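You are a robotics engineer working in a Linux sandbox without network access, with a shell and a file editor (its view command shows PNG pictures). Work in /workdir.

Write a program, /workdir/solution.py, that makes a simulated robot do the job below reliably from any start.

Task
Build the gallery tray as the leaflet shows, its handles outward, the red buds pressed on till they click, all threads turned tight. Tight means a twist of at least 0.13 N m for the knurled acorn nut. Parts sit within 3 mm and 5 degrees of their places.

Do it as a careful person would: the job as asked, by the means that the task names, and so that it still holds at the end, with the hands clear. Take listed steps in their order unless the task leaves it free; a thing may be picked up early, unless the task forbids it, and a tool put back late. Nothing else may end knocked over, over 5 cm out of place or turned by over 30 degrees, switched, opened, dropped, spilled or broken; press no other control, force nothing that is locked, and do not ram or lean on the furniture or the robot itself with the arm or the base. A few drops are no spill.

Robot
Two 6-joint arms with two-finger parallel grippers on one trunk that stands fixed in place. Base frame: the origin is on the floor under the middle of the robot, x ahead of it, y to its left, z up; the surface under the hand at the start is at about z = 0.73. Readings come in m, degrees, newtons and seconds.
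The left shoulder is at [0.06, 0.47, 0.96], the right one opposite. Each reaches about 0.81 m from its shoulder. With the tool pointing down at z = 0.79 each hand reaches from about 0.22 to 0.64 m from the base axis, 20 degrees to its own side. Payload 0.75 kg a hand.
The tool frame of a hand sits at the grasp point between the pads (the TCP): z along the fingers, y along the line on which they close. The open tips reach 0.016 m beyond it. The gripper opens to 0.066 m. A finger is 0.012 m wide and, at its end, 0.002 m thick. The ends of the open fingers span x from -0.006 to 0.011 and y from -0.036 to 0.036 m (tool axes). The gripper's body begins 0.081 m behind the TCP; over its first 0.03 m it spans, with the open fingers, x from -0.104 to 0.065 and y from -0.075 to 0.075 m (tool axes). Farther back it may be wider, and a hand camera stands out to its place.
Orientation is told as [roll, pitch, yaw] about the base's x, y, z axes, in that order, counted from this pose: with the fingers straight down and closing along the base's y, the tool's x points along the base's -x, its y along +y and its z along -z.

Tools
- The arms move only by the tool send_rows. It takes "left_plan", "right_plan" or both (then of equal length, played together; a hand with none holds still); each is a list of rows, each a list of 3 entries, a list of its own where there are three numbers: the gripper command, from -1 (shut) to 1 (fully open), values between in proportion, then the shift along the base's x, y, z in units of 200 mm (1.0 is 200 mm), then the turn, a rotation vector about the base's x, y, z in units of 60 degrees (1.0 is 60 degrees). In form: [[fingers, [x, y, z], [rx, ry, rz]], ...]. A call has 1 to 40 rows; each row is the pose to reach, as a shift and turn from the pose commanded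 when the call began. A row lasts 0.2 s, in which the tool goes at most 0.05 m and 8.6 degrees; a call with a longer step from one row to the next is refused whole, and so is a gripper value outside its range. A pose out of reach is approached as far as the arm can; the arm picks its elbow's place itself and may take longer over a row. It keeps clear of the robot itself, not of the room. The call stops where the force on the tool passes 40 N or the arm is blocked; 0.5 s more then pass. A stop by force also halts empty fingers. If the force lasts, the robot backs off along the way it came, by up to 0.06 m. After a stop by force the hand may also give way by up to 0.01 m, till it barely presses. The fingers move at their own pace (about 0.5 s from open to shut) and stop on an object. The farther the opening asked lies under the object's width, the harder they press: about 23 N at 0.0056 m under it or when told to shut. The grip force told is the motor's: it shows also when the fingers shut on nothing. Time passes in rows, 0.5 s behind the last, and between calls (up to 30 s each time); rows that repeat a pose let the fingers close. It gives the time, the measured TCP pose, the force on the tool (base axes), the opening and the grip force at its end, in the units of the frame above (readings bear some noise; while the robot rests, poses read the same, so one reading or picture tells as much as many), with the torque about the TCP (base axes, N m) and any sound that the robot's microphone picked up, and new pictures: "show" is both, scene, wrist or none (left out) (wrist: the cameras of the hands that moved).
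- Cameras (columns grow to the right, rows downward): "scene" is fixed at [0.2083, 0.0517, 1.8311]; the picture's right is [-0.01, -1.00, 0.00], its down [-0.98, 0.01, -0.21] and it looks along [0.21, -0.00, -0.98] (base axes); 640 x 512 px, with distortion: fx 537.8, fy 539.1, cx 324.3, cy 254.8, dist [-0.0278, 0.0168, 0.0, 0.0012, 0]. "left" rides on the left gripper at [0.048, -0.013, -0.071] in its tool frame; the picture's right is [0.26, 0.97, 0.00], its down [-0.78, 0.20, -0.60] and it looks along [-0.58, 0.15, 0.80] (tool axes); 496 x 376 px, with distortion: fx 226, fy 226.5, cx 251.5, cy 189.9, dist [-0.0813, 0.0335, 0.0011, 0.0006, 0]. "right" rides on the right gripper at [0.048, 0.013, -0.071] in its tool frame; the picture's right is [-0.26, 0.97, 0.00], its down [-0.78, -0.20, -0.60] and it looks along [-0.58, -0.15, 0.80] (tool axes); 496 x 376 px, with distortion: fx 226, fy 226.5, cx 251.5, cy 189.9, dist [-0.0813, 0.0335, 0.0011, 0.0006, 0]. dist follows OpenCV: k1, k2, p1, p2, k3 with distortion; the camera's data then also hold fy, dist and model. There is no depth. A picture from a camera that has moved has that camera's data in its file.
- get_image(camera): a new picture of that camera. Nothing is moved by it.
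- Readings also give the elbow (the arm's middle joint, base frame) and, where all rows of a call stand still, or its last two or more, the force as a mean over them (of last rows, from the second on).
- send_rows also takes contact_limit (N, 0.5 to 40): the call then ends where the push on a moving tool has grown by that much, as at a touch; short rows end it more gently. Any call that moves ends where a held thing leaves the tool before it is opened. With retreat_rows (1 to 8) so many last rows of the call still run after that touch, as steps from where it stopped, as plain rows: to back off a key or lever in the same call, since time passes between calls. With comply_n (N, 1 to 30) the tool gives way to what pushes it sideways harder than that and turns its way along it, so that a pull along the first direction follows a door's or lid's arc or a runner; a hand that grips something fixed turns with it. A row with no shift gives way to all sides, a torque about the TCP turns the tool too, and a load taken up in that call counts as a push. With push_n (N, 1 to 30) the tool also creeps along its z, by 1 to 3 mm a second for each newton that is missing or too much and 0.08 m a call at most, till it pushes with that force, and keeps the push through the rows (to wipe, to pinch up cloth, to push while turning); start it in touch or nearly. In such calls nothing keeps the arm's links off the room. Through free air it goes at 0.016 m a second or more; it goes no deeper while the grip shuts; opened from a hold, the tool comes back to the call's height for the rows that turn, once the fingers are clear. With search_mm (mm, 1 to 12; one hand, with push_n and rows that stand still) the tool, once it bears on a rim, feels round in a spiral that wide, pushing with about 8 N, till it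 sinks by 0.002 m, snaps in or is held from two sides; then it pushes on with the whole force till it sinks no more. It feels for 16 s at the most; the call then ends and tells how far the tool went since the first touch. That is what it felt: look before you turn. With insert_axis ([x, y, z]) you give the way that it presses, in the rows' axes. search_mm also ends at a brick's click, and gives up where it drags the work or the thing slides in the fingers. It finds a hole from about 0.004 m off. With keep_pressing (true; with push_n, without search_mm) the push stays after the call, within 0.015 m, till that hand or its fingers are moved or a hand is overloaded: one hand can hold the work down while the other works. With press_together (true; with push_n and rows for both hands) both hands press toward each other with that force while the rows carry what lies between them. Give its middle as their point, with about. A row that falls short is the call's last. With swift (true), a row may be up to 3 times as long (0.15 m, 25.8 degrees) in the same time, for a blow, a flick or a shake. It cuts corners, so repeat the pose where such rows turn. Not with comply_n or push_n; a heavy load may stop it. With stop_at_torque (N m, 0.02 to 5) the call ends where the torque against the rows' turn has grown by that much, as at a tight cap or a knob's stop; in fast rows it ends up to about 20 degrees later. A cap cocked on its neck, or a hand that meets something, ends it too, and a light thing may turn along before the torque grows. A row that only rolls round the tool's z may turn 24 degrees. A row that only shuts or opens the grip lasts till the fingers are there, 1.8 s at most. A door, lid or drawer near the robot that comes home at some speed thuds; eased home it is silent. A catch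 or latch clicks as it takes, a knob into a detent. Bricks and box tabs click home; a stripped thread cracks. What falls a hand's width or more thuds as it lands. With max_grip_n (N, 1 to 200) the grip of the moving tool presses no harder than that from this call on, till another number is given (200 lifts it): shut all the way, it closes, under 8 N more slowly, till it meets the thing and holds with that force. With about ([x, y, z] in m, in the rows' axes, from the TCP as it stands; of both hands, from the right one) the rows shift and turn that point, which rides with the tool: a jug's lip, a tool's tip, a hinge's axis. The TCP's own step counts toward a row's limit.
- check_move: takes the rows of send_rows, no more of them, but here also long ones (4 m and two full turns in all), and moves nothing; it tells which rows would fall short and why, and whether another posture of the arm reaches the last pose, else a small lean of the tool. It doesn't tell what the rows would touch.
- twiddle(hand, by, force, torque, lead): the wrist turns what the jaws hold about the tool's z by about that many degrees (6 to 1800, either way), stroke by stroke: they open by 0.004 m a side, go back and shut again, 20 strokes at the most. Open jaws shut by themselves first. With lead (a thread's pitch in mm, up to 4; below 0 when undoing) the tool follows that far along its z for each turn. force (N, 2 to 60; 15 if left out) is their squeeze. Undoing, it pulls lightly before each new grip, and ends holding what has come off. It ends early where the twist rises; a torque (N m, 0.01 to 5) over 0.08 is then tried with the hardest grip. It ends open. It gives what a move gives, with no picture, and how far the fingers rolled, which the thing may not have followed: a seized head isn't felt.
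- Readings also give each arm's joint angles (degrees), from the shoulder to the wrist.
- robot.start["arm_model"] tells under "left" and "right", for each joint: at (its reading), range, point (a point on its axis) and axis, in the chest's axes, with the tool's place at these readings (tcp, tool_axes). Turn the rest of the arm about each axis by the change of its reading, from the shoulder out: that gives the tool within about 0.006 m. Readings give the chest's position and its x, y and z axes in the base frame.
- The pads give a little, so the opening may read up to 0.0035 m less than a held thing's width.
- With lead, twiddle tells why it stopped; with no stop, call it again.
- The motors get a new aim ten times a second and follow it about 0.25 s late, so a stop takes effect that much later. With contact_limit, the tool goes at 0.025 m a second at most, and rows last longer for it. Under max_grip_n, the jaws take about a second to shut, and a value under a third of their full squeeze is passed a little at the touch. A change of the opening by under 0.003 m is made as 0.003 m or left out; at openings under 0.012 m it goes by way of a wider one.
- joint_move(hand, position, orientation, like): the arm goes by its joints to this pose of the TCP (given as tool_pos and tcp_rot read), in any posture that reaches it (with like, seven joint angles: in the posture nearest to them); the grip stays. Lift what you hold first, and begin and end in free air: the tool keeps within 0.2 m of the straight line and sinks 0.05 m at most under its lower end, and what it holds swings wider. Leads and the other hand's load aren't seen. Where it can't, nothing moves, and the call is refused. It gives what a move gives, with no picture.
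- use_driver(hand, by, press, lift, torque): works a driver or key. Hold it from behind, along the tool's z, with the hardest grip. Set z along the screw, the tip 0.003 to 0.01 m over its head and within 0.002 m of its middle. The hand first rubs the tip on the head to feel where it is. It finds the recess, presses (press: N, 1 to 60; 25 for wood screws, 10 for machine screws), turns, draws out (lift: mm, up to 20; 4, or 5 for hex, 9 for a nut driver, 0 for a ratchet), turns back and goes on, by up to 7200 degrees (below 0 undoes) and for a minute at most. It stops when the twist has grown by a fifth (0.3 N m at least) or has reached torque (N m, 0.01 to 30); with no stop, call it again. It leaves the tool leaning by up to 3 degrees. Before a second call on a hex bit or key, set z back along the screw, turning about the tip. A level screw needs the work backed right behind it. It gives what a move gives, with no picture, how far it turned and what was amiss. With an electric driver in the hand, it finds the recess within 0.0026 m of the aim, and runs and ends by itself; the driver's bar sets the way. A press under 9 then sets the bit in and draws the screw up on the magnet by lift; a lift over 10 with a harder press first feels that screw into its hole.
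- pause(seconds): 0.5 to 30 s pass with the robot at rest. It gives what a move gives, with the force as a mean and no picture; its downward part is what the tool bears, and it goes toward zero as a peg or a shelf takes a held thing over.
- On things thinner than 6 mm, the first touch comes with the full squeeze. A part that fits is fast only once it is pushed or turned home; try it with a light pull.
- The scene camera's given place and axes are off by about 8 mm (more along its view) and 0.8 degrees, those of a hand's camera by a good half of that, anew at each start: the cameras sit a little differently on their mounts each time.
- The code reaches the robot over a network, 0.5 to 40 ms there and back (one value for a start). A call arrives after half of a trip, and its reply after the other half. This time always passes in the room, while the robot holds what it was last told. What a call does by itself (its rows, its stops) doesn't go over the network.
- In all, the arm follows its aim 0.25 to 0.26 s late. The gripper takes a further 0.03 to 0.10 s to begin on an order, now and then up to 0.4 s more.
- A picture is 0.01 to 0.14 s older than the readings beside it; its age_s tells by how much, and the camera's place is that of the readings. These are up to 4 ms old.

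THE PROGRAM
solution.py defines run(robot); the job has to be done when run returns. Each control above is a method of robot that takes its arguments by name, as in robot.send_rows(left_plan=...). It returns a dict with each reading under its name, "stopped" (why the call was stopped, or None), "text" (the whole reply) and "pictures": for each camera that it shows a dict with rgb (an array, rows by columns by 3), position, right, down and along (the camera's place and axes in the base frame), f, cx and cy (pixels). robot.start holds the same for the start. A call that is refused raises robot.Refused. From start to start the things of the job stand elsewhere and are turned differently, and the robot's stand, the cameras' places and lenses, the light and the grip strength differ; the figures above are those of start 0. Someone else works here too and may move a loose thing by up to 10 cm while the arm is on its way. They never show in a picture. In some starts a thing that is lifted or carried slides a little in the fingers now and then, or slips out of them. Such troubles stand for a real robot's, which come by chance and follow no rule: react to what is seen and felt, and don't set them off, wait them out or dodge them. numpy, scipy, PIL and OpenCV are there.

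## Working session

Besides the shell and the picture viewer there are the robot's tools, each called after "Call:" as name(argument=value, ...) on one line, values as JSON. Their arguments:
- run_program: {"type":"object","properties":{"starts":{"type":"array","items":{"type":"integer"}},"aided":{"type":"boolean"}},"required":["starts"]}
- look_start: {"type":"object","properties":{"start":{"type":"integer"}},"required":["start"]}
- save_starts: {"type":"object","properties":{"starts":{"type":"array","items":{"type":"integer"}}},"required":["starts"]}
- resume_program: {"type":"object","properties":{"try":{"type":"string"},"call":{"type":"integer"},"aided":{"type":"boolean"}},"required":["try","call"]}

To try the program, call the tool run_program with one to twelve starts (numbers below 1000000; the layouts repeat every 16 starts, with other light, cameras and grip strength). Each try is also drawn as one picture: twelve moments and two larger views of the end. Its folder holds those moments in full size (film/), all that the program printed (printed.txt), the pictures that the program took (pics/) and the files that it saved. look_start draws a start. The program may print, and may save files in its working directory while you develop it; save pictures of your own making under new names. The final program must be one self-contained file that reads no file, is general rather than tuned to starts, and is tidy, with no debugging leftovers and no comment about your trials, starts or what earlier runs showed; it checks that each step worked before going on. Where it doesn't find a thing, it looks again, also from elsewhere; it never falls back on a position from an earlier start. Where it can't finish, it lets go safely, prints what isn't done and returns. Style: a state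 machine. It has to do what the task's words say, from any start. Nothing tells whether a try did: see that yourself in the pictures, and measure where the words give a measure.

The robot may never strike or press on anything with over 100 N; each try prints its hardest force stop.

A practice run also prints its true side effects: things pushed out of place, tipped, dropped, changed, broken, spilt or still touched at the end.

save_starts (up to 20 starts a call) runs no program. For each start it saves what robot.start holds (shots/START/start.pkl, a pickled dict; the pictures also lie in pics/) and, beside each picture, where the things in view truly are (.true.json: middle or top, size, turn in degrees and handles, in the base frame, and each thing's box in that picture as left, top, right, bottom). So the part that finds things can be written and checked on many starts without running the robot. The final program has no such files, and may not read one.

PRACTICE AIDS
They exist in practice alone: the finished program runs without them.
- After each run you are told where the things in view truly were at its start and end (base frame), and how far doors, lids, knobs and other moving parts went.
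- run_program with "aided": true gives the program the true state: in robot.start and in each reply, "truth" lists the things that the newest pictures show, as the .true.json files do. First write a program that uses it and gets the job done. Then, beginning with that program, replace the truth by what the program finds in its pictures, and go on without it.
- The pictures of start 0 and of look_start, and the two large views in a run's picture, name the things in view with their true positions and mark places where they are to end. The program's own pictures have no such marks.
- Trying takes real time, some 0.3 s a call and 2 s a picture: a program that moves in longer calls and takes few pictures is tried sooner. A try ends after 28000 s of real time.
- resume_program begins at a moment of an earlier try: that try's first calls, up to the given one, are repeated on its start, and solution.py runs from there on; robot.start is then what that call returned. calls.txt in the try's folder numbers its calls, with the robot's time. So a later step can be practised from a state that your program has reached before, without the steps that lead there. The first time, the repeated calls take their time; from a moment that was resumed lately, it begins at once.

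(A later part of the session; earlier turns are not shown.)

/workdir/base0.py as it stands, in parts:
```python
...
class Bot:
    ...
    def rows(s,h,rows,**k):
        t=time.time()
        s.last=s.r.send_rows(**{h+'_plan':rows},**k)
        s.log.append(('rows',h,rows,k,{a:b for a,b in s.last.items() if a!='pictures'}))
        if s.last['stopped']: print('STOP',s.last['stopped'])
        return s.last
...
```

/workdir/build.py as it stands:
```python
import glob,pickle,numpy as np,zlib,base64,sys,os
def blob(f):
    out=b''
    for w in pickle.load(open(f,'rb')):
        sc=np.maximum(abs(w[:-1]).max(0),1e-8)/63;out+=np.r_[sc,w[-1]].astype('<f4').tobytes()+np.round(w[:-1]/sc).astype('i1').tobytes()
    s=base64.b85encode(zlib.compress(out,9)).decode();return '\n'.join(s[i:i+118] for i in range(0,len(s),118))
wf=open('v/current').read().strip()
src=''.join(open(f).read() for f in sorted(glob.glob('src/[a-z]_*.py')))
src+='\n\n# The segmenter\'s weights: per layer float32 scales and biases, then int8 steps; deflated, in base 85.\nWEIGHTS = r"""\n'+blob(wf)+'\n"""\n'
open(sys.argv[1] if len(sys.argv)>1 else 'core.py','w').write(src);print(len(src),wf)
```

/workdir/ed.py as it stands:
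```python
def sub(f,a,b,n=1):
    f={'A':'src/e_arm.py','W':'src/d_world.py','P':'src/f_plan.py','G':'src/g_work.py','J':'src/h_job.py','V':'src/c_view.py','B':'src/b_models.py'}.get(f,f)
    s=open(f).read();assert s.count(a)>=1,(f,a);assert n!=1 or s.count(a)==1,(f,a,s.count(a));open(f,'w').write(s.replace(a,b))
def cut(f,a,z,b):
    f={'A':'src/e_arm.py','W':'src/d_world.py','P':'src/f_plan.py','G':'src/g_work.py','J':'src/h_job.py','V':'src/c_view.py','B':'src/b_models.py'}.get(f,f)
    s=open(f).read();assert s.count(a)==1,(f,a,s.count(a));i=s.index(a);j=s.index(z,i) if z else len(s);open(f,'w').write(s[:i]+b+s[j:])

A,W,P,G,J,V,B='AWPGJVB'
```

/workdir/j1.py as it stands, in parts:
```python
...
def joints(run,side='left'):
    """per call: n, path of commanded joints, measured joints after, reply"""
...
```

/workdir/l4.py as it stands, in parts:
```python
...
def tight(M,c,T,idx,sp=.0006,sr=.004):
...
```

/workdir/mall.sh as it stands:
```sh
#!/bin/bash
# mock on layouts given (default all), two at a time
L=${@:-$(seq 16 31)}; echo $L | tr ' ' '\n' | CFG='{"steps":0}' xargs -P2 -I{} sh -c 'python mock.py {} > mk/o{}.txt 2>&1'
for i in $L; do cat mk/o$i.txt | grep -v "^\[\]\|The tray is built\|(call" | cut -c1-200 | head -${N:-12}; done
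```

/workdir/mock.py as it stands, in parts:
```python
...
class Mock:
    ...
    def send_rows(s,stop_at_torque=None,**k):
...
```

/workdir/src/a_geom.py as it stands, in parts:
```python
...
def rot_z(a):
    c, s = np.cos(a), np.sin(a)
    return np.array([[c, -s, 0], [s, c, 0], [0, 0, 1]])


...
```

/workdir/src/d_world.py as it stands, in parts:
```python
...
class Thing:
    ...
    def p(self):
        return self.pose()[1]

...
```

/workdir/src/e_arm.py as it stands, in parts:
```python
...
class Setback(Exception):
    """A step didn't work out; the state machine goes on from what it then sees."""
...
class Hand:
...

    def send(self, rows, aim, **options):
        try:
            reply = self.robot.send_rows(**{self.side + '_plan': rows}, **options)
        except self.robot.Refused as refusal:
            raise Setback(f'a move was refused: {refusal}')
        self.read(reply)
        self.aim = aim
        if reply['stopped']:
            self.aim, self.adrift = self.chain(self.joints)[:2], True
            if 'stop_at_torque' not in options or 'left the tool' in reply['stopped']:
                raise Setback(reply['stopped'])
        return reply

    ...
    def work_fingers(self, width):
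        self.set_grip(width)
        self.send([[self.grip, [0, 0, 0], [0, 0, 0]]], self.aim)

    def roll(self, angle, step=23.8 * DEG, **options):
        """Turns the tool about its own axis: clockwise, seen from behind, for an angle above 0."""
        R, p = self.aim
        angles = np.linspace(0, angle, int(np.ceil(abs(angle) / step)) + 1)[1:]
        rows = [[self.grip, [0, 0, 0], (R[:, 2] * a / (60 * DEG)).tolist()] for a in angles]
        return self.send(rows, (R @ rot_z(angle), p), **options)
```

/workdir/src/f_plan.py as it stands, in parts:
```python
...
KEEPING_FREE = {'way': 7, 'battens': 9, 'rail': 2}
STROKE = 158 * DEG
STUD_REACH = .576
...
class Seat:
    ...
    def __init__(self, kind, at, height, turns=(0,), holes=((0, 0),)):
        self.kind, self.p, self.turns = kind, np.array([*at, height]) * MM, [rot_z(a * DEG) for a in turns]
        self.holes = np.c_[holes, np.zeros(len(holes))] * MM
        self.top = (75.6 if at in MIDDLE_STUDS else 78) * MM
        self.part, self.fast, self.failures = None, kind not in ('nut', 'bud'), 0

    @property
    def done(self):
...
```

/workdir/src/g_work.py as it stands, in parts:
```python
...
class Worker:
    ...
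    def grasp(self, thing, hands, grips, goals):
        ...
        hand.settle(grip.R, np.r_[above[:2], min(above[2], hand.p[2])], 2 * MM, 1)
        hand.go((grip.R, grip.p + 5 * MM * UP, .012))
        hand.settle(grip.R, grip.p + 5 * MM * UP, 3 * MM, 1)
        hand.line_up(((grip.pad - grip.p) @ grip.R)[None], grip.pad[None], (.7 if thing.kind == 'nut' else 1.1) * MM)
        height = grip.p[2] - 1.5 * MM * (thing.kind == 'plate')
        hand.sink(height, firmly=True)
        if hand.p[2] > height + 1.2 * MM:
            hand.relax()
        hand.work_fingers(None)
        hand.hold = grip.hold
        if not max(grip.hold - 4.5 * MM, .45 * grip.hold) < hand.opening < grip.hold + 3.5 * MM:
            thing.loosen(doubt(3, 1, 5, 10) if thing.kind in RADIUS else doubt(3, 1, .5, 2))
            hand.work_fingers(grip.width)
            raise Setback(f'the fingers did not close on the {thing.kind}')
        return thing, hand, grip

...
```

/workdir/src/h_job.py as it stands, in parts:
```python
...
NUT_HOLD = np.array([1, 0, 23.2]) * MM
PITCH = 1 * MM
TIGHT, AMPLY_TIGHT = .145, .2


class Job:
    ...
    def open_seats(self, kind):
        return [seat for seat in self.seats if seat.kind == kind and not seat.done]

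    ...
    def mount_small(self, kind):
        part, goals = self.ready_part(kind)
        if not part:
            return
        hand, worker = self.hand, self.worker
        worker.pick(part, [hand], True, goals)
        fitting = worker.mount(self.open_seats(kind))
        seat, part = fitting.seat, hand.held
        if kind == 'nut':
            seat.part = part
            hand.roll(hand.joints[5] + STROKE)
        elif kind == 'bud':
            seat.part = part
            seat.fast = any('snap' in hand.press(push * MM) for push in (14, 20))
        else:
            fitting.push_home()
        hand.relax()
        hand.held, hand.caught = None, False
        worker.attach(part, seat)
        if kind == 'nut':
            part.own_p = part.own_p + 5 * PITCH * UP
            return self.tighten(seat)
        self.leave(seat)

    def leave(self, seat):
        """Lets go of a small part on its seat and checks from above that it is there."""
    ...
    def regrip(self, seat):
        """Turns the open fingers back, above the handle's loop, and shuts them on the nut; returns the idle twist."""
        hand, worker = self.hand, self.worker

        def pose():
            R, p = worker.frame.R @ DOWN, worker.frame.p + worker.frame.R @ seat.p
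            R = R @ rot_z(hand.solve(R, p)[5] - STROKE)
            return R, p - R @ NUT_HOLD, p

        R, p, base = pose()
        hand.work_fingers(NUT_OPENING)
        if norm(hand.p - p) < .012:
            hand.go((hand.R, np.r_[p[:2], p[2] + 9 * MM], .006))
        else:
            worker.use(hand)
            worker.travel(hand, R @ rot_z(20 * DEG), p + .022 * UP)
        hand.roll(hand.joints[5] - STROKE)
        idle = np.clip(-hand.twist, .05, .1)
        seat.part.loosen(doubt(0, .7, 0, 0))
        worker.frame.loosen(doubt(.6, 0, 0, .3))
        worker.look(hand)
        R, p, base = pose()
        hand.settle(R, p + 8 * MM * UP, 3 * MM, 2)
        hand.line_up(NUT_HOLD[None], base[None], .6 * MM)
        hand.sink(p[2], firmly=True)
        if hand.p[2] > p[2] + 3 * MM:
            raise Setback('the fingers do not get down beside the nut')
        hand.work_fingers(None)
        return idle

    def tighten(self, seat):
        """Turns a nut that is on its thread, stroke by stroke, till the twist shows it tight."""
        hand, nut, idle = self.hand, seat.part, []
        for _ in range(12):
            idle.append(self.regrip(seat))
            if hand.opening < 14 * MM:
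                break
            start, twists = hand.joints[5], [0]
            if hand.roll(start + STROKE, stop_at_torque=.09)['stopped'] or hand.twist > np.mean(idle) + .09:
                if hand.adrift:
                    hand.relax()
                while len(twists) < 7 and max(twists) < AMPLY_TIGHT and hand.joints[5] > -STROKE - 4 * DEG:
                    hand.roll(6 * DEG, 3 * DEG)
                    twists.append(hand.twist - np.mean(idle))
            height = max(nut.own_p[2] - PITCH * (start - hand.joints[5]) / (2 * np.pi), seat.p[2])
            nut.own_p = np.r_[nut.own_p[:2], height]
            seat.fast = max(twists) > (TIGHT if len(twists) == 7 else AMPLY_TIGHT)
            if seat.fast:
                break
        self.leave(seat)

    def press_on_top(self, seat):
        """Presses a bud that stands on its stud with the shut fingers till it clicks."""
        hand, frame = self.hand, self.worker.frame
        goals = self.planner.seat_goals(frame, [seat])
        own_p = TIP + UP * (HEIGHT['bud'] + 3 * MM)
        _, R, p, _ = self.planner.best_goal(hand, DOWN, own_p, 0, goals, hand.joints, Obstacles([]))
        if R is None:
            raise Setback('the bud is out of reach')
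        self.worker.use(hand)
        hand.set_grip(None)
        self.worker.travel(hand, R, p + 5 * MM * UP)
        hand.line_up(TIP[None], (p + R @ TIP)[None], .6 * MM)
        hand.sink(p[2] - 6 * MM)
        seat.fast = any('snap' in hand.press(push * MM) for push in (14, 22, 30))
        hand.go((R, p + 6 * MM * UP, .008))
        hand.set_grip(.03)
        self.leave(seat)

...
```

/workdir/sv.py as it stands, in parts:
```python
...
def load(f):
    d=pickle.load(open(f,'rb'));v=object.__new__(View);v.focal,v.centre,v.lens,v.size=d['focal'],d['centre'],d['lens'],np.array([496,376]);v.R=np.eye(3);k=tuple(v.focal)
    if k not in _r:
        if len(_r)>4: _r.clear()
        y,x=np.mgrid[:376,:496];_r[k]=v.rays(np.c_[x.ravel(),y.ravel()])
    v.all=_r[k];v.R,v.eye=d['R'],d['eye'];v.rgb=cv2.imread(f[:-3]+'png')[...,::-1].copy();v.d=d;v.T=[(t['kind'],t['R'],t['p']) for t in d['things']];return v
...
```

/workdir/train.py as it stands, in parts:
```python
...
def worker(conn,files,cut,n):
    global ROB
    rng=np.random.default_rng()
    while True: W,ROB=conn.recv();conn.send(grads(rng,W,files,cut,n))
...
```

Call:
resume_program(try="035_start37", call=588, aided=true)

```text
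start 37: the program ran to its end; ended at 1697 s after 564 calls; force stops 0; side effects: none; picture: runs/036_start37/film.png
truly, at the start (base frame, m): cast foot frame middle [0.585, 0.152, 0.774], turned 2.0 degrees; chased oblong plate middle [0.576, 0.4, 0.747], turned -94.0 degrees; baluster middle [0.386, 0.226, 0.755], turned -168.0 degrees; baluster middle [0.327, 0.109, 0.755], turned 95.0 degrees; baluster middle [0.366, 0.342, 0.755], turned -137.0 degrees; baluster middle [0.296, 0.159, 0.745], turned -111.0 degrees; baluster middle [0.421, 0.292, 0.755], turned -86.0 degrees; baluster middle [0.334, 0.388, 0.755], turned 134.0 degrees; gallery rail middle [0.54, -0.202, 0.751], turned -90.0 degrees; scroll handle middle [0.372, -0.315, 0.756], turned -44.0 degrees; scroll handle middle [0.325, 0.508, 0.756], turned 73.0 degrees; rosette middle [0.611, -0.04, 0.744], turned 124.0 degrees; rosette middle [0.324, -0.045, 0.744], turned 159.0 degrees; knurled acorn nut middle [0.315, 0.058, 0.749], turned 5.0 degrees; knurled acorn nut middle [0.419, -0.169, 0.749], turned 39.0 degrees; knurled acorn nut middle [0.399, -0.112, 0.749], turned -126.0 degrees
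truly, at the end (base frame, m): cast foot frame middle [0.507, 0.406, 0.779], turned 82.0 degrees; chased oblong plate middle [0.507, 0.407, 0.769], turned -98.0 degrees; baluster middle [0.448, 0.301, 0.78], turned 178.0 degrees; baluster middle [0.537, 0.289, 0.78], turned 113.0 degrees; baluster middle [0.436, 0.415, 0.78], turned -148.0 degrees; baluster middle [0.478, 0.523, 0.78], turned -32.0 degrees; baluster middle [0.567, 0.511, 0.78], turned -164.0 degrees; gallery rail middle [0.508, 0.406, 0.799], turned -98.0 degrees; scroll handle middle [0.525, 0.534, 0.819], turned 82.0 degrees; scroll handle middle [0.491, 0.279, 0.819], turned -98.0 degrees; rosette middle [0.37, 0.372, 0.744], turned -175.0 degrees; rosette middle [0.324, -0.045, 0.744], turned 159.0 degrees; knurled acorn nut middle [0.537, 0.289, 0.822], turned 176.0 degrees; knurled acorn nut middle [0.567, 0.511, 0.822], turned -111.0 degrees; knurled acorn nut middle [0.477, 0.523, 0.822], turned -110.0 degrees; knurled acorn nut middle [0.448, 0.301, 0.822], turned -140.0 degrees
Setback in step "nut": stopped in row 6 (left hand): the held thing left the tool; the commanded pose is now the measured one.
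  (call 694)
Setback in step "nut": stopped in row 2 (left hand): the held thing left the tool; the commanded pose is now the measured one.
  (call 708)
Setback in step "nut": stopped in row 5 (left hand): the held thing left the tool; the commanded pose is now the measured one.
  (call 1085)
Setback in step "nut": stopped in row 5 (left hand): the held thing left the tool; the commanded pose is now the measured one.
  (call 1098)
Setback in step "nut": stopped in row 5 (left hand): the held thing left the tool; the commanded pose is now the measured one.
  (call 1110)
Setback in step "nut": stopped in row 4 (left hand): the held thing left the tool; the commanded pose is now the measured one.
  (call 1122)
Setback in step "nut": stopped in row 4 (left hand): the held thing left the tool; the commanded pose is now the measured one.
  (call 1136)
Setback in step "nut": stopped in row 4 (left hand): the held thing left the tool; the commanded pose is now the measured one.
  (call 1149)
HALT setbacks
state nut calls 1152 sim 1697s real 2453s cpu 24s setbacks 8
```

```bash
cd /workdir; tail -n 3 v/w6.log; ./tt 036_start37 588 720 170 | cut -c1-170
```

```text
10486 0.9 [0.3929 0.8544] 200 [127  42  20  12]
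11088 0.95 [0.3782 0.8601] 201 [102  59  26  15]
done 11707
 588 844.3 ===== nut
 588 844.3 grasp [nut@[379 83 740],[left]]
 590 850.4 joint_move right None [0.3052, -0.3765, 0.9477] [1.9, 0.1, -1.1]
 592 855.4 joint_move left None [0.3795, 0.0895, 0.7906] [1.5, 1.4, 17.6]
 592 855.4 go l 2 [379.7 83.6 791.9] miss [-2.3 0.7 -1.2] [0.2 -0.2 -0.1] op31.3 Fz2
 593 855.4 look l 593 plat:0.48/35X rail:0.85/21 | 
 594 857.3 go l 1 [378. 81.4 790.8] miss [-0.7 0.1 -0.2] [0.1 0.1 -0.1] op31.3 Fz1
 595 858.8 go l 1 [378. 81.4 763.1] miss [-0.8 0.5 -1.2] [0.1 0.2 -0. ] op31.3 Fz3
 596 859.7 line_up 0.7 [-0.6 0.5 0. ] h3.3
 597 860.8 sink 758.1 miss -1.9 off [-1.2 0.9 -1.9] op31.3 Fz2
 598 861.7 fingers [] -> 16.5
 598 861.7 mount [[seat-nut[112 45],seat-nut[-112 45],seat-nut[-112 -45],seat-nut[112 -45]]]
 598 861.7 engage []
 599 867.9 go l 3 [559.8 490. 862.1] miss [0.1 3.1 -0.7] [-0.1 0.1 0.2] op16.5 Fz1
 600 867.9 look l 600 plat:0.92/137 rail:0.86/289 fram:0.46/14X nut*:0.89/41 | frame[-0.9 0.7 -0.5]t0/0 nut[-0.8 0.1 -0.2]t1/0
 601 869.4 go l 1 [559.6 489.7 845.9] miss [0. -0.8 -0.2] [0.2 -0.1 -0. ] op16.5 Fz2
 602 869.4 look l 602 plat:0.91/112 rail:0.82/244 hand:0.48/117X nut*:0.89/39 | nut[0. -0.3 0.7]t2/1
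 602 869.4 feel_in [0]
 603 871.0 go l 1 [557.7 486.7 837.7] miss [0.6 -1.5 0.3] [-0.1 0. 0. ] op16.5 Fz2
 604 871.9 line_up 1.1 [-0.4 1.1 0. ] h4.1
 605 873.4 sink 828.7 miss 3.6 off [0.5 2.5 -1.4] op16.5 Fz3
 606 874.3 go l 1 [559.4 489.7 835.8] miss [-1.2 0. -0.2] [0. 0.1 0.3] op16.5 Fz-3
 609 877.1 line_up 1.0 [0.4 0.9 0. ] h2.6
 610 878.6 sink 826.3 miss 8.7 off [1.1 1.1 1.3] op16.5 Fz8
 611 884.3 wiggle miss [-2.1 0.3 -1.3]
 611 884.3 feel_in -> False
 612 885.6 go l 1 [557.4 490. 844.4] miss [-1.7 0.2 1. ] [-0. 0. 0.] T op16.5 Fz-4
 613 886.8 go l 1 [559.4 489.7 861.7] miss [-0.7 -1.3 1.4] [0.1 -0.1 0.1] op16.5 Fz-3
 614 886.8 look l 614 plat:0.78/121 rail:0.83/310 fram:0.27/20X hand:0.30/109X nut*:0.90/47 | frame[-0.2 1.5 -0.2]t0/0 nut[-0.6 0.5 0.5]t2/1
 615 888.3 go l 1 [558.1 490.9 846. ] miss [0.1 -0.4 -0.3] [-0.3 0. -0.1] op16.5 Fz1
 616 888.3 look l 616 plat:0.81/112 rail:0.79/249 nut*:0.93/45 | nut[-0.4 -0.3 0.6]t2/1
 616 888.3 feel_in [1]
 617 889.9 go l 1 [559.3 494.1 837.5] miss [-0.8 -0.3 -0.8] [0.1 0.4 -0.2] op16.5 Fz1
 619 891.7 line_up 0.5 [0.5 -0. 0. ] h3.5
 620 893.0 sink 828.5 miss 6.4 off [1.3 0. 1.4] op16.5 Fz7
 621 893.9 go l 1 [557.6 491.1 838.5] miss [1.7 0.2 0.2] [0.1 -0.2 -0.3] op16.5 Fz-2
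 621 893.9 line_up 0.4 [0.4 0.2 0. ] h5.1
 622 895.5 sink 829.0 miss 3.5 off [0.3 -0.4 -1. ] op16.5 Fz5
 622 895.5 feel_in -> True
 622 895.5 engage -> True
 623 898.6 roll 307 q6 -157 twist 0.081 op 16.5 [558.2 490.7 831.4]
 624 899.3 attach [nut@[559 492 816],seat-nut[112 -45]]
 624 899.3 tighten [seat-nut[112 -45]]
 625 900.0 fingers [0.026] -> 26.5
 626 901.3 go l 1 [558. 491.1 842. ] miss [1.6 0.5 1.3] [-0. -0.1 0.1] op26.5 Fz-3
 627 904.6 roll -315 q6 157 twist -0.070 op 26.5 [561.1 492.1 847.8]
 628 904.6 look l 628 plat:0.90/275 rail:0.77/270 fram:0.57/11 balu:0.00/25X | frame[-0.3 0.7 -0.1]t0/0
 629 906.0 go l 1 [557.5 491.5 841.1] miss [-0.2 -0.2 -0.9] [-0. -0.1 0. ] op26.5 Fz-0
 630 906.9 line_up 0.8 [0.8 -0.1 0. ] h7.1
 631 908.2 sink 833.1 miss 0.0 off [1.6 -0.1 0.1] op26.5 Fz0
 632 909.1 fingers [] -> 16.5
 633 914.4 roll 316 q6 -157 twist 0.070 op 16.5 [558.4 491.4 831.9]
 634 915.4 fingers [0.026] -> 26.5
 635 916.7 go l 1 [557.5 491.5 842.1] miss [0.6 -0.3 2.4] [-0. -0.4 0. ] op26.5 Fz-3
 636 920.0 roll -316 q6 157 twist -0.098 op 26.5 [559.6 491.2 847.2]
 637 920.0 look l 637 plat:0.82/205 rail:0.78/271 fram:0.17/11X balu:0.00/26X | frame[0. 0.1 -0.1]t0/0
 638 921.1 go l 1 [557.6 491.9 841.1] miss [-0.4 -1.3 -0.5] [-0.2 0.3 -0.2] op26.5 Fz1
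 640 923.0 line_up 0.5 [0. -0.5 0. ] h7.4
 642 925.2 sink 833.1 miss -1.8 off [0.3 -0.7 -1.8] op26.5 Fz1
 643 926.1 fingers [] -> 16.5
 644 929.4 roll 316 q6 -157 twist 0.077 op 16.5 [558.1 491.4 830.6]
 645 930.3 fingers [0.026] -> 26.5
 646 931.6 go l 1 [557.6 491.9 842.1] miss [-0.1 0.3 -0. ] [-0. -0.2 0.1] op26.5 Fz-4
 647 935.0 roll -316 q6 158 twist -0.071 op 26.5 [560.1 492.4 846.5]
 648 935.0 look l 648 plat:0.91/276 rail:0.75/272 fram:0.30/10X balu:0.00/24X | frame[-0.8 0.3 -0.1]t0/0
 649 936.2 go l 1 [557.2 492. 841.2] miss [0.8 0.1 1.4] [-0.1 -0. -0. ] op26.5 Fz2
 651 938.0 line_up 0.4 [-0.1 -0.4 0. ] h8.4
 653 940.3 sink 833.2 miss -2.3 off [0.3 -0.5 -2.3] op26.5 Fz2
 654 941.2 fingers [] -> 16.5
 655 946.5 roll 316 q6 -157 twist 0.096 op 16.5 [557.8 491.5 829.9]
 656 947.2 fingers [0.026] -> 26.5
 657 948.7 go l 1 [557.2 492. 842.2] miss [1.1 0.7 0.4] [-0. -0.4 0.1] op26.5 Fz-2
 658 952.0 roll -315 q6 157 twist -0.089 op 26.5 [558.1 492.9 843.4]
 659 952.0 look l 659 plat:0.86/195 rail:0.78/254 fram:0.61/10 balu:0.00/20X | frame[0.2 0.4 -0.5]t0/0
 661 954.1 line_up 0.8 [0.6 -0.5 0. ] h10.3
 662 955.6 sink 832.8 miss 0.2 off [0.4 -0.3 0.2] op26.5 Fz0
 663 956.5 fingers [] -> 16.9
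 664 962.3 roll 316 q6 -157 twist 0.094 op 16.9 [557.6 491.5 831.8]
 665 963.2 fingers [0.026] -> 25.9
 666 964.6 go l 1 [557.3 492.5 841.8] miss [0.5 1.1 -0.1] [-0. 0. 0.1] op25.9 Fz-3
 667 967.9 roll -316 q6 157 twist -0.081 op 25.9 [557.7 495.3 845.6]
 668 967.9 look l 668 plat:0.89/193 rail:0.73/260 fram:0.00/10X balu:0.00/22X | frame[-0.5 0.6 -0.3]t0/0
 669 969.0 go l 1 [557.6 492.3 840.9] miss [-2. 0.1 -0.2] [0.1 0.6 0.1] op25.9 Fz2
 670 970.0 line_up 0.7 [-0.7 -0.2 0. ] h6.3
 672 972.2 sink 832.9 miss -0.0 off [-1.3 -0.6 -0. ] op25.9 Fz2
 673 973.1 fingers [] -> 17.2
 674 978.0 roll 316 q6 -157 twist 0.132 op 17.0 [555.3 491.4 831.7]
 675 978.9 fingers [0.026] -> 26.0
 676 980.2 go l 1 [557.6 492.3 841.9] miss [-1.4 0.4 -0.4] [-0. 0.2 0.1] op26.0 Fz-4
 677 983.7 roll -316 q6 158 twist -0.039 op 26.0 [558. 493.3 845.1]
 678 983.7 look l 678 plat:0.90/262 rail:0.74/265 fram:0.21/10X balu:0.00/21X | frame[-1.8 0.9 -0.1]t0/0
 680 985.7 line_up 0.7 [0.4 0.6 0. ] h12.4
 681 987.4 sink 833.0 miss 0.5 off [0.3 0.7 0.5] op26.0 Fz2
 682 988.3 fingers [] -> 17.0
 683 993.2 roll 316 q6 -157 twist 0.141 op 17.0 [556.7 492.2 832.4]
 684 994.1 fingers [0.026] -> 26.0
 685 995.5 go l 1 [556.1 492.7 842. ] miss [0.5 0.6 1.3] [-0. -0.1 0.1] op26.0 Fz-4
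 686 998.9 roll -316 q6 158 twist -0.089 op 26.0 [558. 494.7 845.6]
 687 998.9 look l 687 plat:0.89/262 rail:0.74/258 fram:0.10/10X balu:0.00/21X | frame[-1.3 0.5 -0.1]t0/0
 688 1000.0 go l 1 [556.6 493.2 841.1] miss [-0.3 -0.6 -0.1] [0.1 0.3 -0.2] op26.0 Fz-2
 690 1001.8 line_up 0.7 [-0.1 -0.6 0. ] h7.7
 692 1004.1 sink 833.1 miss -1.8 off [1. -0.6 -1.8] op26.0 Fz1
 693 1005.0 fingers [] -> 17.2
 694 1007.5 !! stopped in row 6 (left hand): the held thing left the tool
 694 1007.5 SETBACK stopped in row 6 (left hand): the held thing left the tool
 695 1008.4 fingers [0.007] -> 6.0
 697 1011.0 joint_move left None [0.5618, 0.4765, 0.9081] [-1.5, 2.3, 34.6]
 697 1011.0 go l 1 [555.5 475.7 900.3] miss [4.1 0.6 8.8] [-0.1 -1.4 0.6] op6.0 Fz0
 697 1011.0 ===== nut
 697 1011.0 tighten [seat-nut[112 -45]]
 698 1012.4 fingers [0.026] -> 26.0
 699 1017.1 go l 2 [556.6 493.2 855.1] miss [-0. 0.2 0.3] [-0. -0.2 -0.2] op26.0 Fz2
 700 1017.8 roll -20 q6 158 twist -0.052 op 26.0 [555.9 493.7 853.2]
 701 1017.8 look l 701 plat:0.79/187 rail:0.83/215 fram:0.57/12 balu:0.00/28X | frame[-1.3 0.4 0.4]t0/0
 702 1019.2 go l 1 [559.8 494.6 841.7] miss [-0.7 1.1 0.1] [-0. 0.4 0. ] op26.0 Fz0
 703 1020.1 line_up 1.0 [0.7 -0.7 0. ] h8.3
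 704 1021.4 sink 833.7 miss 0.0 off [1.1 -0.7 0. ] op26.0 Fz1
 705 1022.3 fingers [] -> 17.7
 706 1023.4 !! stopped in row 3 (left hand): the torque grew by the amount asked
 706 1023.4 roll 316 q6 136 twist -0.148 op 15.9 [563.6 489.5 833.5]
 708 1025.6 !! stopped in row 2 (left hand): the held thing left the tool
 708 1025.6 SETBACK stopped in row 2 (left hand): the held thing left the tool
 709 1026.5 fingers [0.007] -> 6.0
 711 1029.2 joint_move left None [0.5713, 0.4875, 0.9101] [1.3, 2.0, 134.4]
 711 1029.2 go l 1 [564.1 487.5 900. ] miss [5. -0.1 11.1] [-0.1 -1.4 -0.1] op6.0 Fz1
 711 1029.2 ===== nut
 711 1029.2 tighten [seat-nut[112 -45]]
 712 1030.1 fingers [0.026] -> 26.0
 713 1031.7 go l 1 [559.8 494.6 855.7] miss [-1. 0.9 -1.7] [0. 0.1 -0.1] op26.0 Fz1
 714 1032.5 roll -20 q6 158 twist -0.032 op 26.0 [558.1 495.5 852.4]
 715 1032.5 look l 715 plat:0.80/283 rail:0.77/300 fram:0.33/17X balu:0.00/27X | frame[-1.6 0.5 0.5]t0/0
 716 1033.8 go l 1 [555.1 497.9 841.5] miss [1.4 0.1 0.1] [0.2 -0.2 0.1] op26.0 Fz2
 716 1033.8 line_up 0.7 [-0.7 0. 0. ] h8.1
 717 1035.1 sink 833.5 miss -1.4 off [-1.1 0.3 -1.4] op26.0 Fz1
 718 1036.0 fingers [] -> 17.7
 719 1037.1 !! stopped in row 3 (left hand): the torque grew by the amount asked
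 719 1037.1 roll 316 q6 136 twist -0.112 op 17.5 [554.1 498. 831.7]
```

```bash
cd /workdir; ./tt 036_start37 718 1152 170 | grep "=====\|roll\|!!\|feel_in ->\|leave\|fingers \[\] \|wiggle" | grep -v "roll -" | cut -c1-120; ls runs/036_start37; cat runs/036_start37/*.txt | grep -i "moving\|went\|turned by" | head
```

```text
 718 1036.0 fingers [] -> 17.7
 719 1037.1 !! stopped in row 3 (left hand): the torque grew by the amount asked
 719 1037.1 roll 316 q6 136 twist -0.112 op 17.5 [554.1 498. 831.7]
 721 1038.7 roll 6 q6 131 twist 0.232 op 17.5 [554. 498.1 831.9]
 722 1039.6 roll 6 q6 125 twist 0.211 op 17.7 [554.1 498.5 832.1]
 723 1040.5 roll 6 q6 119 twist 0.162 op 17.8 [554.1 498.5 832.4]
 724 1041.4 roll 6 q6 113 twist 0.165 op 17.8 [553.7 499.1 832.9]
 725 1042.3 roll 6 q6 107 twist 0.157 op 17.5 [554.4 498.9 833. ]
 726 1043.3 roll 6 q6 100 twist 0.069 op 17.3 [554.5 499. 833.4]
 726 1043.3 leave [seat-nut[112 -45]]
 730 1047.3 ===== nut
 738 1061.0 fingers [] -> 17.2
 745 1074.7 ===== nut
 755 1089.5 fingers [] -> 16.6
 771 1107.5 feel_in -> True
 772 1110.8 roll 308 q6 -158 twist 0.064 op 16.5 [552.2 274. 831.6]
 782 1122.3 fingers [] -> 17.0
 783 1127.2 roll 316 q6 -157 twist 0.035 op 17.0 [551.9 274. 833.1]
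 793 1139.1 fingers [] -> 17.0
 794 1143.6 roll 316 q6 -157 twist 0.071 op 17.0 [552.1 274. 832.6]
 804 1155.6 fingers [] -> 17.2
 805 1161.0 roll 316 q6 -157 twist 0.081 op 17.0 [552.4 274.2 832.3]
 816 1174.3 fingers [] -> 17.0
 817 1178.8 roll 316 q6 -157 twist 0.063 op 17.0 [552.1 274. 830.9]
 828 1192.8 fingers [] -> 17.2
 829 1199.0 roll 316 q6 -157 twist 0.114 op 17.2 [548.7 273.8 830.4]
 838 1211.0 fingers [] -> 17.2
 839 1215.5 roll 316 q6 -157 twist 0.173 op 17.0 [550.1 274. 831.3]
 840 1216.4 roll 6 q6 -163 twist 0.206 op 17.2 [550.1 274.1 831.3]
 848 1226.4 fingers [] -> 17.3
 849 1227.5 !! stopped in row 3 (left hand): the torque grew by the amount asked
 849 1227.5 roll 316 q6 138 twist -0.211 op 17.2 [550.6 274.1 831.2]
 851 1229.1 roll 6 q6 133 twist 0.233 op 17.2 [549. 273.5 831.8]
 852 1230.1 roll 6 q6 127 twist 0.266 op 17.3 [549.1 272.9 831.9]
 852 1230.1 leave [seat-nut[-112 -45]]
 856 1233.7 ===== nut
 865 1249.2 fingers [] -> 17.2
 874 1265.9 ===== nut
 883 1282.7 fingers [] -> 17.8
 894 1302.6 wiggle miss [-1. -0.4 0.3]
 894 1302.6 feel_in -> False
 905 1313.7 feel_in -> True
 906 1316.8 roll 307 q6 -157 twist 0.052 op 16.6 [455. 276.8 832.5]
 915 1327.4 fingers [] -> 16.6
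 916 1333.2 roll 316 q6 -157 twist 0.140 op 16.6 [455.5 277.2 831.4]
 923 1342.0 fingers [] -> 16.5
 924 1347.4 roll 315 q6 -157 twist 0.117 op 16.6 [456. 276.7 830.2]
 933 1358.4 fingers [] -> 16.9
 934 1363.7 roll 316 q6 -157 twist 0.063 op 16.9 [456.1 277.3 832.1]
 943 1374.9 fingers [] -> 17.2
 944 1380.3 roll 316 q6 -157 twist 0.084 op 17.0 [456. 277.3 832.2]
 953 1391.2 fingers [] -> 17.2
 954 1397.0 roll 315 q6 -158 twist 0.084 op 17.2 [453.3 277.6 832.5]
 962 1407.2 fingers [] -> 17.2
 963 1412.9 roll 316 q6 -157 twist 0.162 op 17.2 [453.1 277.5 832.6]
 964 1413.8 roll 6 q6 -164 twist 0.229 op 17.0 [453.3 277.5 832.5]
 972 1423.6 fingers [] -> 17.2
 973 1424.6 !! stopped in row 3 (left hand): the torque grew by the amount asked
 973 1424.6 roll 316 q6 140 twist -0.210 op 17.2 [452.7 279.4 832.6]
 975 1426.2 roll 6 q6 136 twist 0.253 op 17.3 [452.8 279.5 832.7]
 976 1427.1 roll 6 q6 130 twist 0.228 op 17.5 [453. 279.3 832.8]
 977 1428.0 roll 6 q6 123 twist 0.204 op 17.7 [453.4 279.2 833. ]
 978 1428.9 roll 6 q6 118 twist 0.221 op 17.8 [453.6 279.3 833.1]
 979 1429.8 roll 6 q6 111 twist 0.150 op 17.8 [453.8 278.7 833.2]
 980 1430.8 roll 6 q6 105 twist 0.080 op 17.5 [453.7 278.7 833.4]
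 980 1430.8 leave [seat-nut[-112 45]]
 984 1434.7 ===== nut
 991 1452.1 fingers [] -> 17.2
 999 1467.6 ===== nut
1009 1485.3 fingers [] -> 17.5
1021 1502.2 feel_in -> True
1022 1505.3 roll 307 q6 -157 twist 0.036 op 16.6 [464.5 500. 831. ]
1031 1516.0 fingers [] -> 17.0
1032 1521.1 roll 316 q6 -157 twist 0.138 op 16.9 [464.8 500.5 832.4]
1039 1530.2 fingers [] -> 17.0
1040 1536.0 roll 315 q6 -157 twist 0.113 op 16.9 [465.3 500.7 831.7]
1048 1546.3 fingers [] -> 17.0
1049 1552.0 roll 316 q6 -157 twist 0.104 op 16.9 [466.2 501.5 831.5]
1058 1562.8 fingers [] -> 17.2
1059 1568.1 roll 316 q6 -157 twist 0.076 op 17.2 [466.4 502.5 831.8]
1067 1579.0 fingers [] -> 17.0
1068 1583.9 roll 315 q6 -157 twist 0.056 op 17.0 [466.5 502.6 832.7]
1076 1593.9 fingers [] -> 17.2
1077 1598.4 roll 316 q6 -157 twist 0.106 op 17.0 [466.7 503.2 831.7]
1084 1607.7 fingers [] -> 17.2
1085 1609.9 !! stopped in row 5 (left hand): the held thing left the tool
1088 1613.5 ===== nut
1097 1624.3 fingers [] -> 17.8
1098 1626.7 !! stopped in row 5 (left hand): the held thing left the tool
1101 1630.6 ===== nut
1109 1640.6 fingers [] -> 17.7
1110 1643.0 !! stopped in row 5 (left hand): the held thing left the tool
1113 1646.6 ===== nut
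1121 1656.7 fingers [] -> 17.7
1122 1659.1 !! stopped in row 4 (left hand): the held thing left the tool
1125 1662.7 ===== nut
1135 1674.2 fingers [] -> 17.7
1136 1676.7 !! stopped in row 4 (left hand): the held thing left the tool
1139 1680.4 ===== nut
1148 1691.0 fingers [] -> 17.7
1149 1693.3 !! stopped in row 4 (left hand): the held thing left the tool
calls.txt
ck
film
film.png
pics
printed.txt
rows.pkl
snap
solution.py
trace.txt
```

```bash
cd /workdir; cat > /tmp/a.py <<'E'
import pickle,glob,numpy as np
for f in sorted(glob.glob('runs/03[2-6]*/rows.pkl')):
    R=pickle.load(open(f,'rb'));out=[]
    for h in('left','right'):
        F=[r[h+'_finger_force'] for n,k,r in R if h+'_plan' in k and k[h+'_plan'][-1][0]==-1 and r[h+'_opening']>.012]
        out.append(np.percentile(F,[10,50,90]).round(1) if F else None)
    print(f[5:16],*out)
from scipy.spatial.transform import Rotation
R=pickle.load(open('runs/036_start37/rows.pkl','rb'))
for n,k,r in R:
    if 716<=n<=727 or 837<=n<=853 or 1083<=n<=1086: print(n,len(k.get('left_plan',[])),r['left_wrist_torque'],r['left_force'],r['left_opening'],r['left_finger_force'],r['left_joint angles'][-1],r['left_tool_pos'])
E
python /tmp/a.py; python - <<'E'
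import pickle,glob,numpy as np
for f in sorted(glob.glob('/workdir/runs/036_start37/snap/*.pkl'))[::6]:
    d=pickle.load(open(f,'rb'))
    print(d['n'],[(u['name'][:5],u['centre'],u.get('yaw',u.get('turn'))) for u in d['truth'] if 'frame' in u['name']])
print(d['truth'][-1])
E
```

```text
032_start16 [25.6 25.9 26.4] None
032_start17 [32.6 32.9 33.4] [32.7 33.  33.3]
032_start22 [26.6 27.  27.3] [26.6 27.1 27.3]
032_start23 [27.8 28.1 28.4] None
032_start24 [32.9 33.2 33.4] None
032_start25 [31.6 32.  32.3] None
035_start37 [23.5 24.  24.4] [23.7 24.1 24.5]
035_start38 [32.6 33.  33.4] [32.5 33.  33.4]
035_start39 [32.8 33.1 33.4] [32.7 33.  33. ]
035_start40 [32.7 33.  33.4] None
035_start41 [24.6 25.  25.4] [24.6 25.  25.4]
035_start42 [30.7 31.1 31.4] None
036_start37 [23.6 24.  24.4] [23.8 24.1 24.5]
716 3 [0.0, 0.09, -0.08] [1.9, -0.2, 2.2] 0.026 0.0 158.2 [0.5586, 0.4981, 0.841]
717 4 [0.01, -0.08, 0.0] [-5.7, -0.2, 1.0] 0.026 0.0 158.2 [0.5563, 0.4983, 0.8316]
718 1 [-0.06, -0.1, -0.01] [-6.0, -0.2, 2.2] 0.0177 24.1 158.2 [0.556, 0.4974, 0.8316]
719 14 [0.01, -0.08, -0.11] [0.3, -0.6, 0.2] 0.0175 23.6 135.9 [0.5561, 0.4981, 0.8312]
720 1 [0.1, -0.14, -0.13] [-0.9, -0.6, -5.8] 0.0173 23.6 136.3 [0.556, 0.4981, 0.8312]
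721 2 [0.07, -0.03, 0.23] [0.0, 0.4, -4.7] 0.0175 24.3 131.3 [0.5561, 0.4982, 0.8314]
722 2 [0.08, -0.08, 0.21] [-1.0, -0.5, -4.8] 0.0177 24.1 125.3 [0.5561, 0.4986, 0.8316]
723 2 [0.1, -0.04, 0.16] [1.9, 0.9, -5.1] 0.0178 24.2 118.8 [0.5562, 0.4986, 0.8319]
724 2 [0.0, -0.12, 0.17] [-3.6, 0.1, -8.5] 0.0178 24.2 112.9 [0.5558, 0.4991, 0.8324]
725 2 [0.04, -0.11, 0.16] [0.4, 0.4, -3.7] 0.0175 24.0 106.7 [0.5565, 0.4989, 0.8325]
726 2 [0.07, -0.08, 0.07] [-3.2, -1.6, -6.4] 0.0173 23.6 100.4 [0.5566, 0.499, 0.8329]
727 1 [0.02, 0.01, -0.01] [0.5, 0.0, -0.1] 0.0243 0.1 100.2 [0.5566, 0.499, 0.8329]
837 4 [-0.04, -0.08, 0.01] [-5.8, 1.6, 0.4] 0.0261 0.2 157.9 [0.5514, 0.2765, 0.8332]
838 1 [0.02, -0.11, 0.03] [-8.4, 2.8, 1.1] 0.0172 24.2 157.9 [0.5514, 0.2764, 0.833]
839 14 [0.07, -0.01, 0.17] [-2.0, 0.4, 2.4] 0.017 24.4 -157.0 [0.5514, 0.276, 0.8322]
840 2 [-0.1, 0.05, 0.21] [-3.1, 1.6, 1.7] 0.0172 24.1 -163.1 [0.5514, 0.2761, 0.8322]
841 1 [0.01, -0.07, 0.0] [-4.5, 2.2, 0.8] 0.0261 0.1 -163.7 [0.5517, 0.2761, 0.8322]
842 4 [-0.13, -0.05, -0.01] [0.9, -0.4, -3.3] 0.0261 0.0 -163.7 [0.5534, 0.2761, 0.8433]
843 14 [0.04, 0.02, -0.06] [7.1, -2.0, -1.0] 0.0261 0.0 157.2 [0.5552, 0.2747, 0.8477]
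845 3 [0.06, 0.09, -0.1] [9.7, -4.1, -1.1] 0.0261 0.2 157.8 [0.5513, 0.2755, 0.8418]
846 2 [0.03, 0.09, 0.02] [5.2, -1.6, 0.5] 0.0261 0.1 157.8 [0.554, 0.2757, 0.8423]
847 4 [0.01, -0.05, 0.05] [-6.6, 2.5, 0.9] 0.0261 0.0 158.0 [0.5514, 0.2771, 0.8322]
848 1 [-0.06, 0.09, 0.0] [-5.6, 1.2, 2.3] 0.0173 23.8 158.0 [0.5513, 0.2768, 0.8322]
849 14 [-0.04, 0.0, -0.21] [2.4, -1.6, 1.2] 0.0172 23.2 137.6 [0.552, 0.2761, 0.8321]
850 1 [0.04, 0.09, -0.08] [2.2, -0.1, -8.1] 0.0172 24.2 138.0 [0.5509, 0.2756, 0.8324]
851 2 [0.07, 0.04, 0.23] [0.1, -1.6, -5.0] 0.0172 23.9 133.1 [0.5504, 0.2755, 0.8328]
852 2 [-0.02, -0.16, 0.27] [-3.2, 1.9, -7.7] 0.0173 23.5 127.1 [0.5505, 0.2748, 0.8329]
853 1 [-0.07, 0.02, 0.02] [-1.1, 0.7, 0.3] 0.0243 0.0 127.0 [0.5502, 0.2748, 0.8329]
1083 5 [0.01, -0.1, -0.02] [-0.1, -0.9, 0.7] 0.026 0.0 157.6 [0.47, 0.5028, 0.834]
1084 1 [-0.05, 0.0, 0.07] [-0.3, 0.1, 3.4] 0.0172 24.1 157.6 [0.4697, 0.5023, 0.8339]
1085 14 [-0.01, -0.08, -0.06] [-3.3, 0.5, -0.2] 0.0 18.5 65.0 [0.4682, 0.4918, 0.834]
1086 1 [-0.01, 0.13, -0.08] [1.2, -0.8, 1.5] 0.006 0.0 65.0 [0.4693, 0.4908, 0.8342]
593 [('cast ', [0.511, 0.379, 0.779], 88.0)]
637 [('cast ', [0.51, 0.381, 0.779], 88.0)]
701 [('cast ', [0.512, 0.384, 0.779], 88.0)]
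757 [('cast ', [0.51, 0.386, 0.779], 89.0)]
821 [('cast ', [0.51, 0.386, 0.779], 89.0)]
870 [('cast ', [0.508, 0.386, 0.779], 88.0)]
911 [('cast ', [0.507, 0.386, 0.779], 88.0)]
968 [('cast ', [0.505, 0.385, 0.779], 87.0)]
1013 [('cast ', [0.505, 0.386, 0.779], 87.0)]
1072 [('cast ', [0.505, 0.388, 0.779], 86.0)]
1143 [('cast ', [0.507, 0.403, 0.779], 83.0)]
{'name': 'enamel bud', 'centre': [0.368, 0.298, 0.747], 'size': [0.016, 0.016, 0.02], 'yaw': 37.0, 'tilt': 125, 'foot_top_z': [0.733, 0.761]}
```

```bash
cd /workdir; cat > /tmp/e.py <<'E'
from ed import *
cut(J,"    def tighten(self, seat):","    def press_on_top(",'''    def tighten(self, seat):
        """Turns a nut that is on its thread: in whole strokes while it must run free, then by steps till tight."""
        hand, nut = self.hand, seat.part
        for _ in range(12):
            self.regrip(seat)
            if hand.opening < 14 * MM:
                break
            start, turned = hand.joints[5], seat.turned
            seat.turned = max(turned, FREE_TURN)
            if turned < FREE_TURN - 15 * DEG:
                hand.roll(min(start + STROKE, FREE_TURN - turned))
            peak, firm_steps = hand.twist, 0
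            while hand.joints[5] > 5 * DEG - STROKE and peak < AMPLY_TIGHT and firm_steps < 3:
                firm_steps += peak > FIRM
                hand.roll(min((12 if hand.twist < FIRM - .03 else 5) * DEG, hand.joints[5] + STROKE), 6 * DEG)
                peak = max(peak, hand.twist)
            seat.turned = turned + start - hand.joints[5]
            nut.own_p = np.r_[nut.own_p[:2], seat.p[2] + max(THREAD - PITCH * seat.turned / (2 * np.pi), 0)]
            seat.firm_strokes += firm_steps == 3
            seat.fast = peak > AMPLY_TIGHT or firm_steps == 3 and peak > TIGHT or seat.firm_strokes > 2
            if seat.fast:
                break
        self.leave(seat)

''')
sub(J,"""PITCH = 1 * MM
TIGHT, AMPLY_TIGHT = .145, .2
""","""PITCH, THREAD = 1 * MM, 6 * MM
FREE_TURN = 2090 * DEG
# Twists (N m) as the wrist reads them, which is with about 0.075 of its own friction.
FIRM, TIGHT, AMPLY_TIGHT = .18, .225, .27
""")
sub(J,"""shuts them on the nut; returns the idle twist.\"\"\"""","""shuts them on the nut.\"\"\"""")
sub(J,"""        idle = np.clip(-hand.twist, .05, .1)
""","")
sub(J,"""        hand.work_fingers(None)
        return idle
""","""        hand.work_fingers(None)
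""")
sub(J,"""            seat.part = part
            hand.roll(hand.joints[5] + STROKE)
""","""            seat.part, seat.turned, seat.firm_strokes = part, hand.joints[5] + STROKE, 0
            hand.roll(seat.turned)
""")
sub(J,"part.own_p + 5 * PITCH * UP","part.own_p + (THREAD - PITCH) * UP")
sub(P,"STROKE = 158 * DEG","STROKE = 164 * DEG")
sub(P,"""        self.part, self.fast, self.failures = None, kind not in ('nut', 'bud'), 0
""","""        self.part, self.fast, self.failures = None, kind not in ('nut', 'bud'), 0
        self.turned, self.firm_strokes = 0., 0
""")
sub(A,"""    def send(self, rows, aim, **options):
        try:
            reply = self.robot.send_rows(**{self.side + '_plan': rows}, **options)""","""    def send(self, rows, aim):
        try:
            reply = self.robot.send_rows(**{self.side + '_plan': rows})""")
sub(A,"""            if 'stop_at_torque' not in options or 'left the tool' in reply['stopped']:
                raise Setback(reply['stopped'])
""","""            raise Setback(reply['stopped'])
""")
sub(A,"def roll(self, angle, step=23.8 * DEG, **options):","def roll(self, angle, step=23.8 * DEG):")
sub(A,"        return self.send(rows, (R @ rot_z(angle), p), **options)","        self.send(rows, (R @ rot_z(angle), p))")
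E
python /tmp/e.py; echo v/w6.pkl > v/current; python build.py; timeout 200 ./mall.sh 17; grep -n "roll" mk/17/trace.txt | sed -n 12,32p | cut -c1-100; cat > cfg.json <<'E'
{"setbacks":6,"seconds":600,"steps":0,"resume":"/workdir/runs/035_start37/ck/0588.pkl","patch":"job.worker.left.adrift=job.worker.right.adrift=True\nfor s in job.open_seats('nut')[1:]: s.part=s.fast=True"}
E
```

```text
437114 v/w6.pkl
# 17
  MOCK 251 hand in floor -0.005662752612573763
  MOCK 808 left hits bud -1.1
state done calls 849 sim 1223s real 68s cpu 69s setbacks 0
643: 431  604.7   roll -328 q6 164 twist -0.100 op 26.0 [469.8 232.9 842.3]
648: 436  609.8   roll 133 q6 31 twist 0.100 op 18.1 [470.3 232.6 832.2]
649: 437  610.7   roll 12 q6 19 twist 0.100 op 18.1 [470.3 232.6 832.2]
650: 438  611.6   roll 12 q6 7 twist 0.100 op 18.1 [470.3 232.6 832.2]
651: 439  612.5   roll 12 q6 -5 twist 0.100 op 18.1 [470.3 232.6 832.2]
652: 440  613.4   roll 12 q6 -17 twist 0.100 op 18.1 [470.3 232.6 832.2]
653: 441  614.3   roll 12 q6 -29 twist 0.100 op 18.1 [470.3 232.6 832.2]
654: 442  615.2   roll 12 q6 -41 twist 0.112 op 18.1 [470.3 232.6 832.2]
655: 443  616.1   roll 12 q6 -53 twist 0.220 op 18.1 [470.3 232.6 832.2]
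656: 444  616.8   roll 5 q6 -58 twist 0.265 op 18.1 [470.3 232.6 832.2]
657: 445  617.5   roll 5 q6 -63 twist 0.310 op 18.1 [470.3 232.6 832.2]
708: 478  670.2 roll 320 q6 -164 twist 0.100 op 18.0 [560.6 231.9 832.9]
713: 482  676.2   roll -328 q6 164 twist -0.100 op 26.0 [559.9 232.2 843.2]
718: 487  682.9   roll 328 q6 -164 twist 0.100 op 18.0 [559.6 232.4 832.3]
721: 490  688.2   roll -328 q6 164 twist -0.100 op 26.0 [559.8 232.3 842.9]
726: 495  694.9   roll 328 q6 -164 twist 0.100 op 18.0 [559.6 232.4 832. ]
729: 498  700.2   roll -328 q6 164 twist -0.100 op 26.0 [559.8 232.3 842.6]
734: 503  706.9   roll 328 q6 -164 twist 0.100 op 18.0 [559.7 232.3 832. ]
737: 506  712.2   roll -328 q6 164 twist -0.100 op 26.0 [559.7 232.3 842.5]
742: 511  718.9   roll 328 q6 -164 twist 0.100 op 18.0 [559.9 232.2 832. ]
745: 514  724.2   roll -328 q6 164 twist -0.100 op 26.0 [559.6 232.4 842.4]
```

Call:
resume_program(try="035_start37", call=588, aided=true)

```text
start 37: the program ran to its end; ended at 1263 s after 284 calls; force stops 0; side effects: none; picture: runs/037_start37/film.png
truly, at the start (base frame, m): cast foot frame middle [0.585, 0.152, 0.774], turned 2.0 degrees; chased oblong plate middle [0.576, 0.4, 0.747], turned -94.0 degrees; baluster middle [0.386, 0.226, 0.755], turned -168.0 degrees; baluster middle [0.327, 0.109, 0.755], turned 95.0 degrees; baluster middle [0.366, 0.342, 0.755], turned -137.0 degrees; baluster middle [0.296, 0.159, 0.745], turned -111.0 degrees; baluster middle [0.421, 0.292, 0.755], turned -86.0 degrees; baluster middle [0.334, 0.388, 0.755], turned 134.0 degrees; gallery rail middle [0.54, -0.202, 0.751], turned -90.0 degrees; scroll handle middle [0.372, -0.315, 0.756], turned -44.0 degrees; scroll handle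 middle [0.325, 0.508, 0.756], turned 73.0 degrees; rosette middle [0.611, -0.04, 0.744], turned 124.0 degrees; rosette middle [0.324, -0.045, 0.744], turned 159.0 degrees; knurled acorn nut middle [0.315, 0.058, 0.749], turned 5.0 degrees; knurled acorn nut middle [0.419, -0.169, 0.749], turned 39.0 degrees; knurled acorn nut middle [0.399, -0.112, 0.749], turned -126.0 degrees
truly, at the end (base frame, m): cast foot frame middle [0.509, 0.379, 0.779], turned 89.0 degrees; chased oblong plate middle [0.509, 0.379, 0.769], turned -91.0 degrees; baluster middle [0.462, 0.267, 0.78], turned -175.0 degrees; baluster middle [0.552, 0.265, 0.78], turned 120.0 degrees; baluster middle [0.438, 0.38, 0.78], turned -142.0 degrees; baluster middle [0.582, 0.377, 0.78], turned -99.0 degrees; baluster middle [0.467, 0.491, 0.78], turned -25.0 degrees; baluster middle [0.557, 0.489, 0.78], turned -160.0 degrees; gallery rail middle [0.51, 0.378, 0.799], turned -91.0 degrees; scroll handle middle [0.512, 0.506, 0.819], turned 89.0 degrees; scroll handle middle [0.507, 0.25, 0.819], turned -91.0 degrees; rosette middle [0.438, 0.381, 0.807], turned -158.0 degrees; rosette middle [0.581, 0.377, 0.807], turned -94.0 degrees; knurled acorn nut middle [0.318, 0.057, 0.749], turned -14.0 degrees; knurled acorn nut middle [0.467, 0.492, 0.822], turned -90.0 degrees; knurled acorn nut middle [0.4, -0.114, 0.749], turned -68.0 degrees
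Setback in step "rosette": the rosette has turned in the fingers.
  (call 722)
Setback in step "rosette": the rosette is not on its stud.
  (call 750)
Setback in step "rosette": the rosette is not where it was.
  (call 835)
Setback in step "rosette": there is no way to take the rosette.
  (call 849)
Setback in step "rosette": there is no way to take the rosette.
  (call 862)
Setback in step "rosette": there is no way to take the rosette.
  (call 870)
HALT setbacks
state rosette calls 872 sim 1263s real 1155s cpu 28s setbacks 6
```

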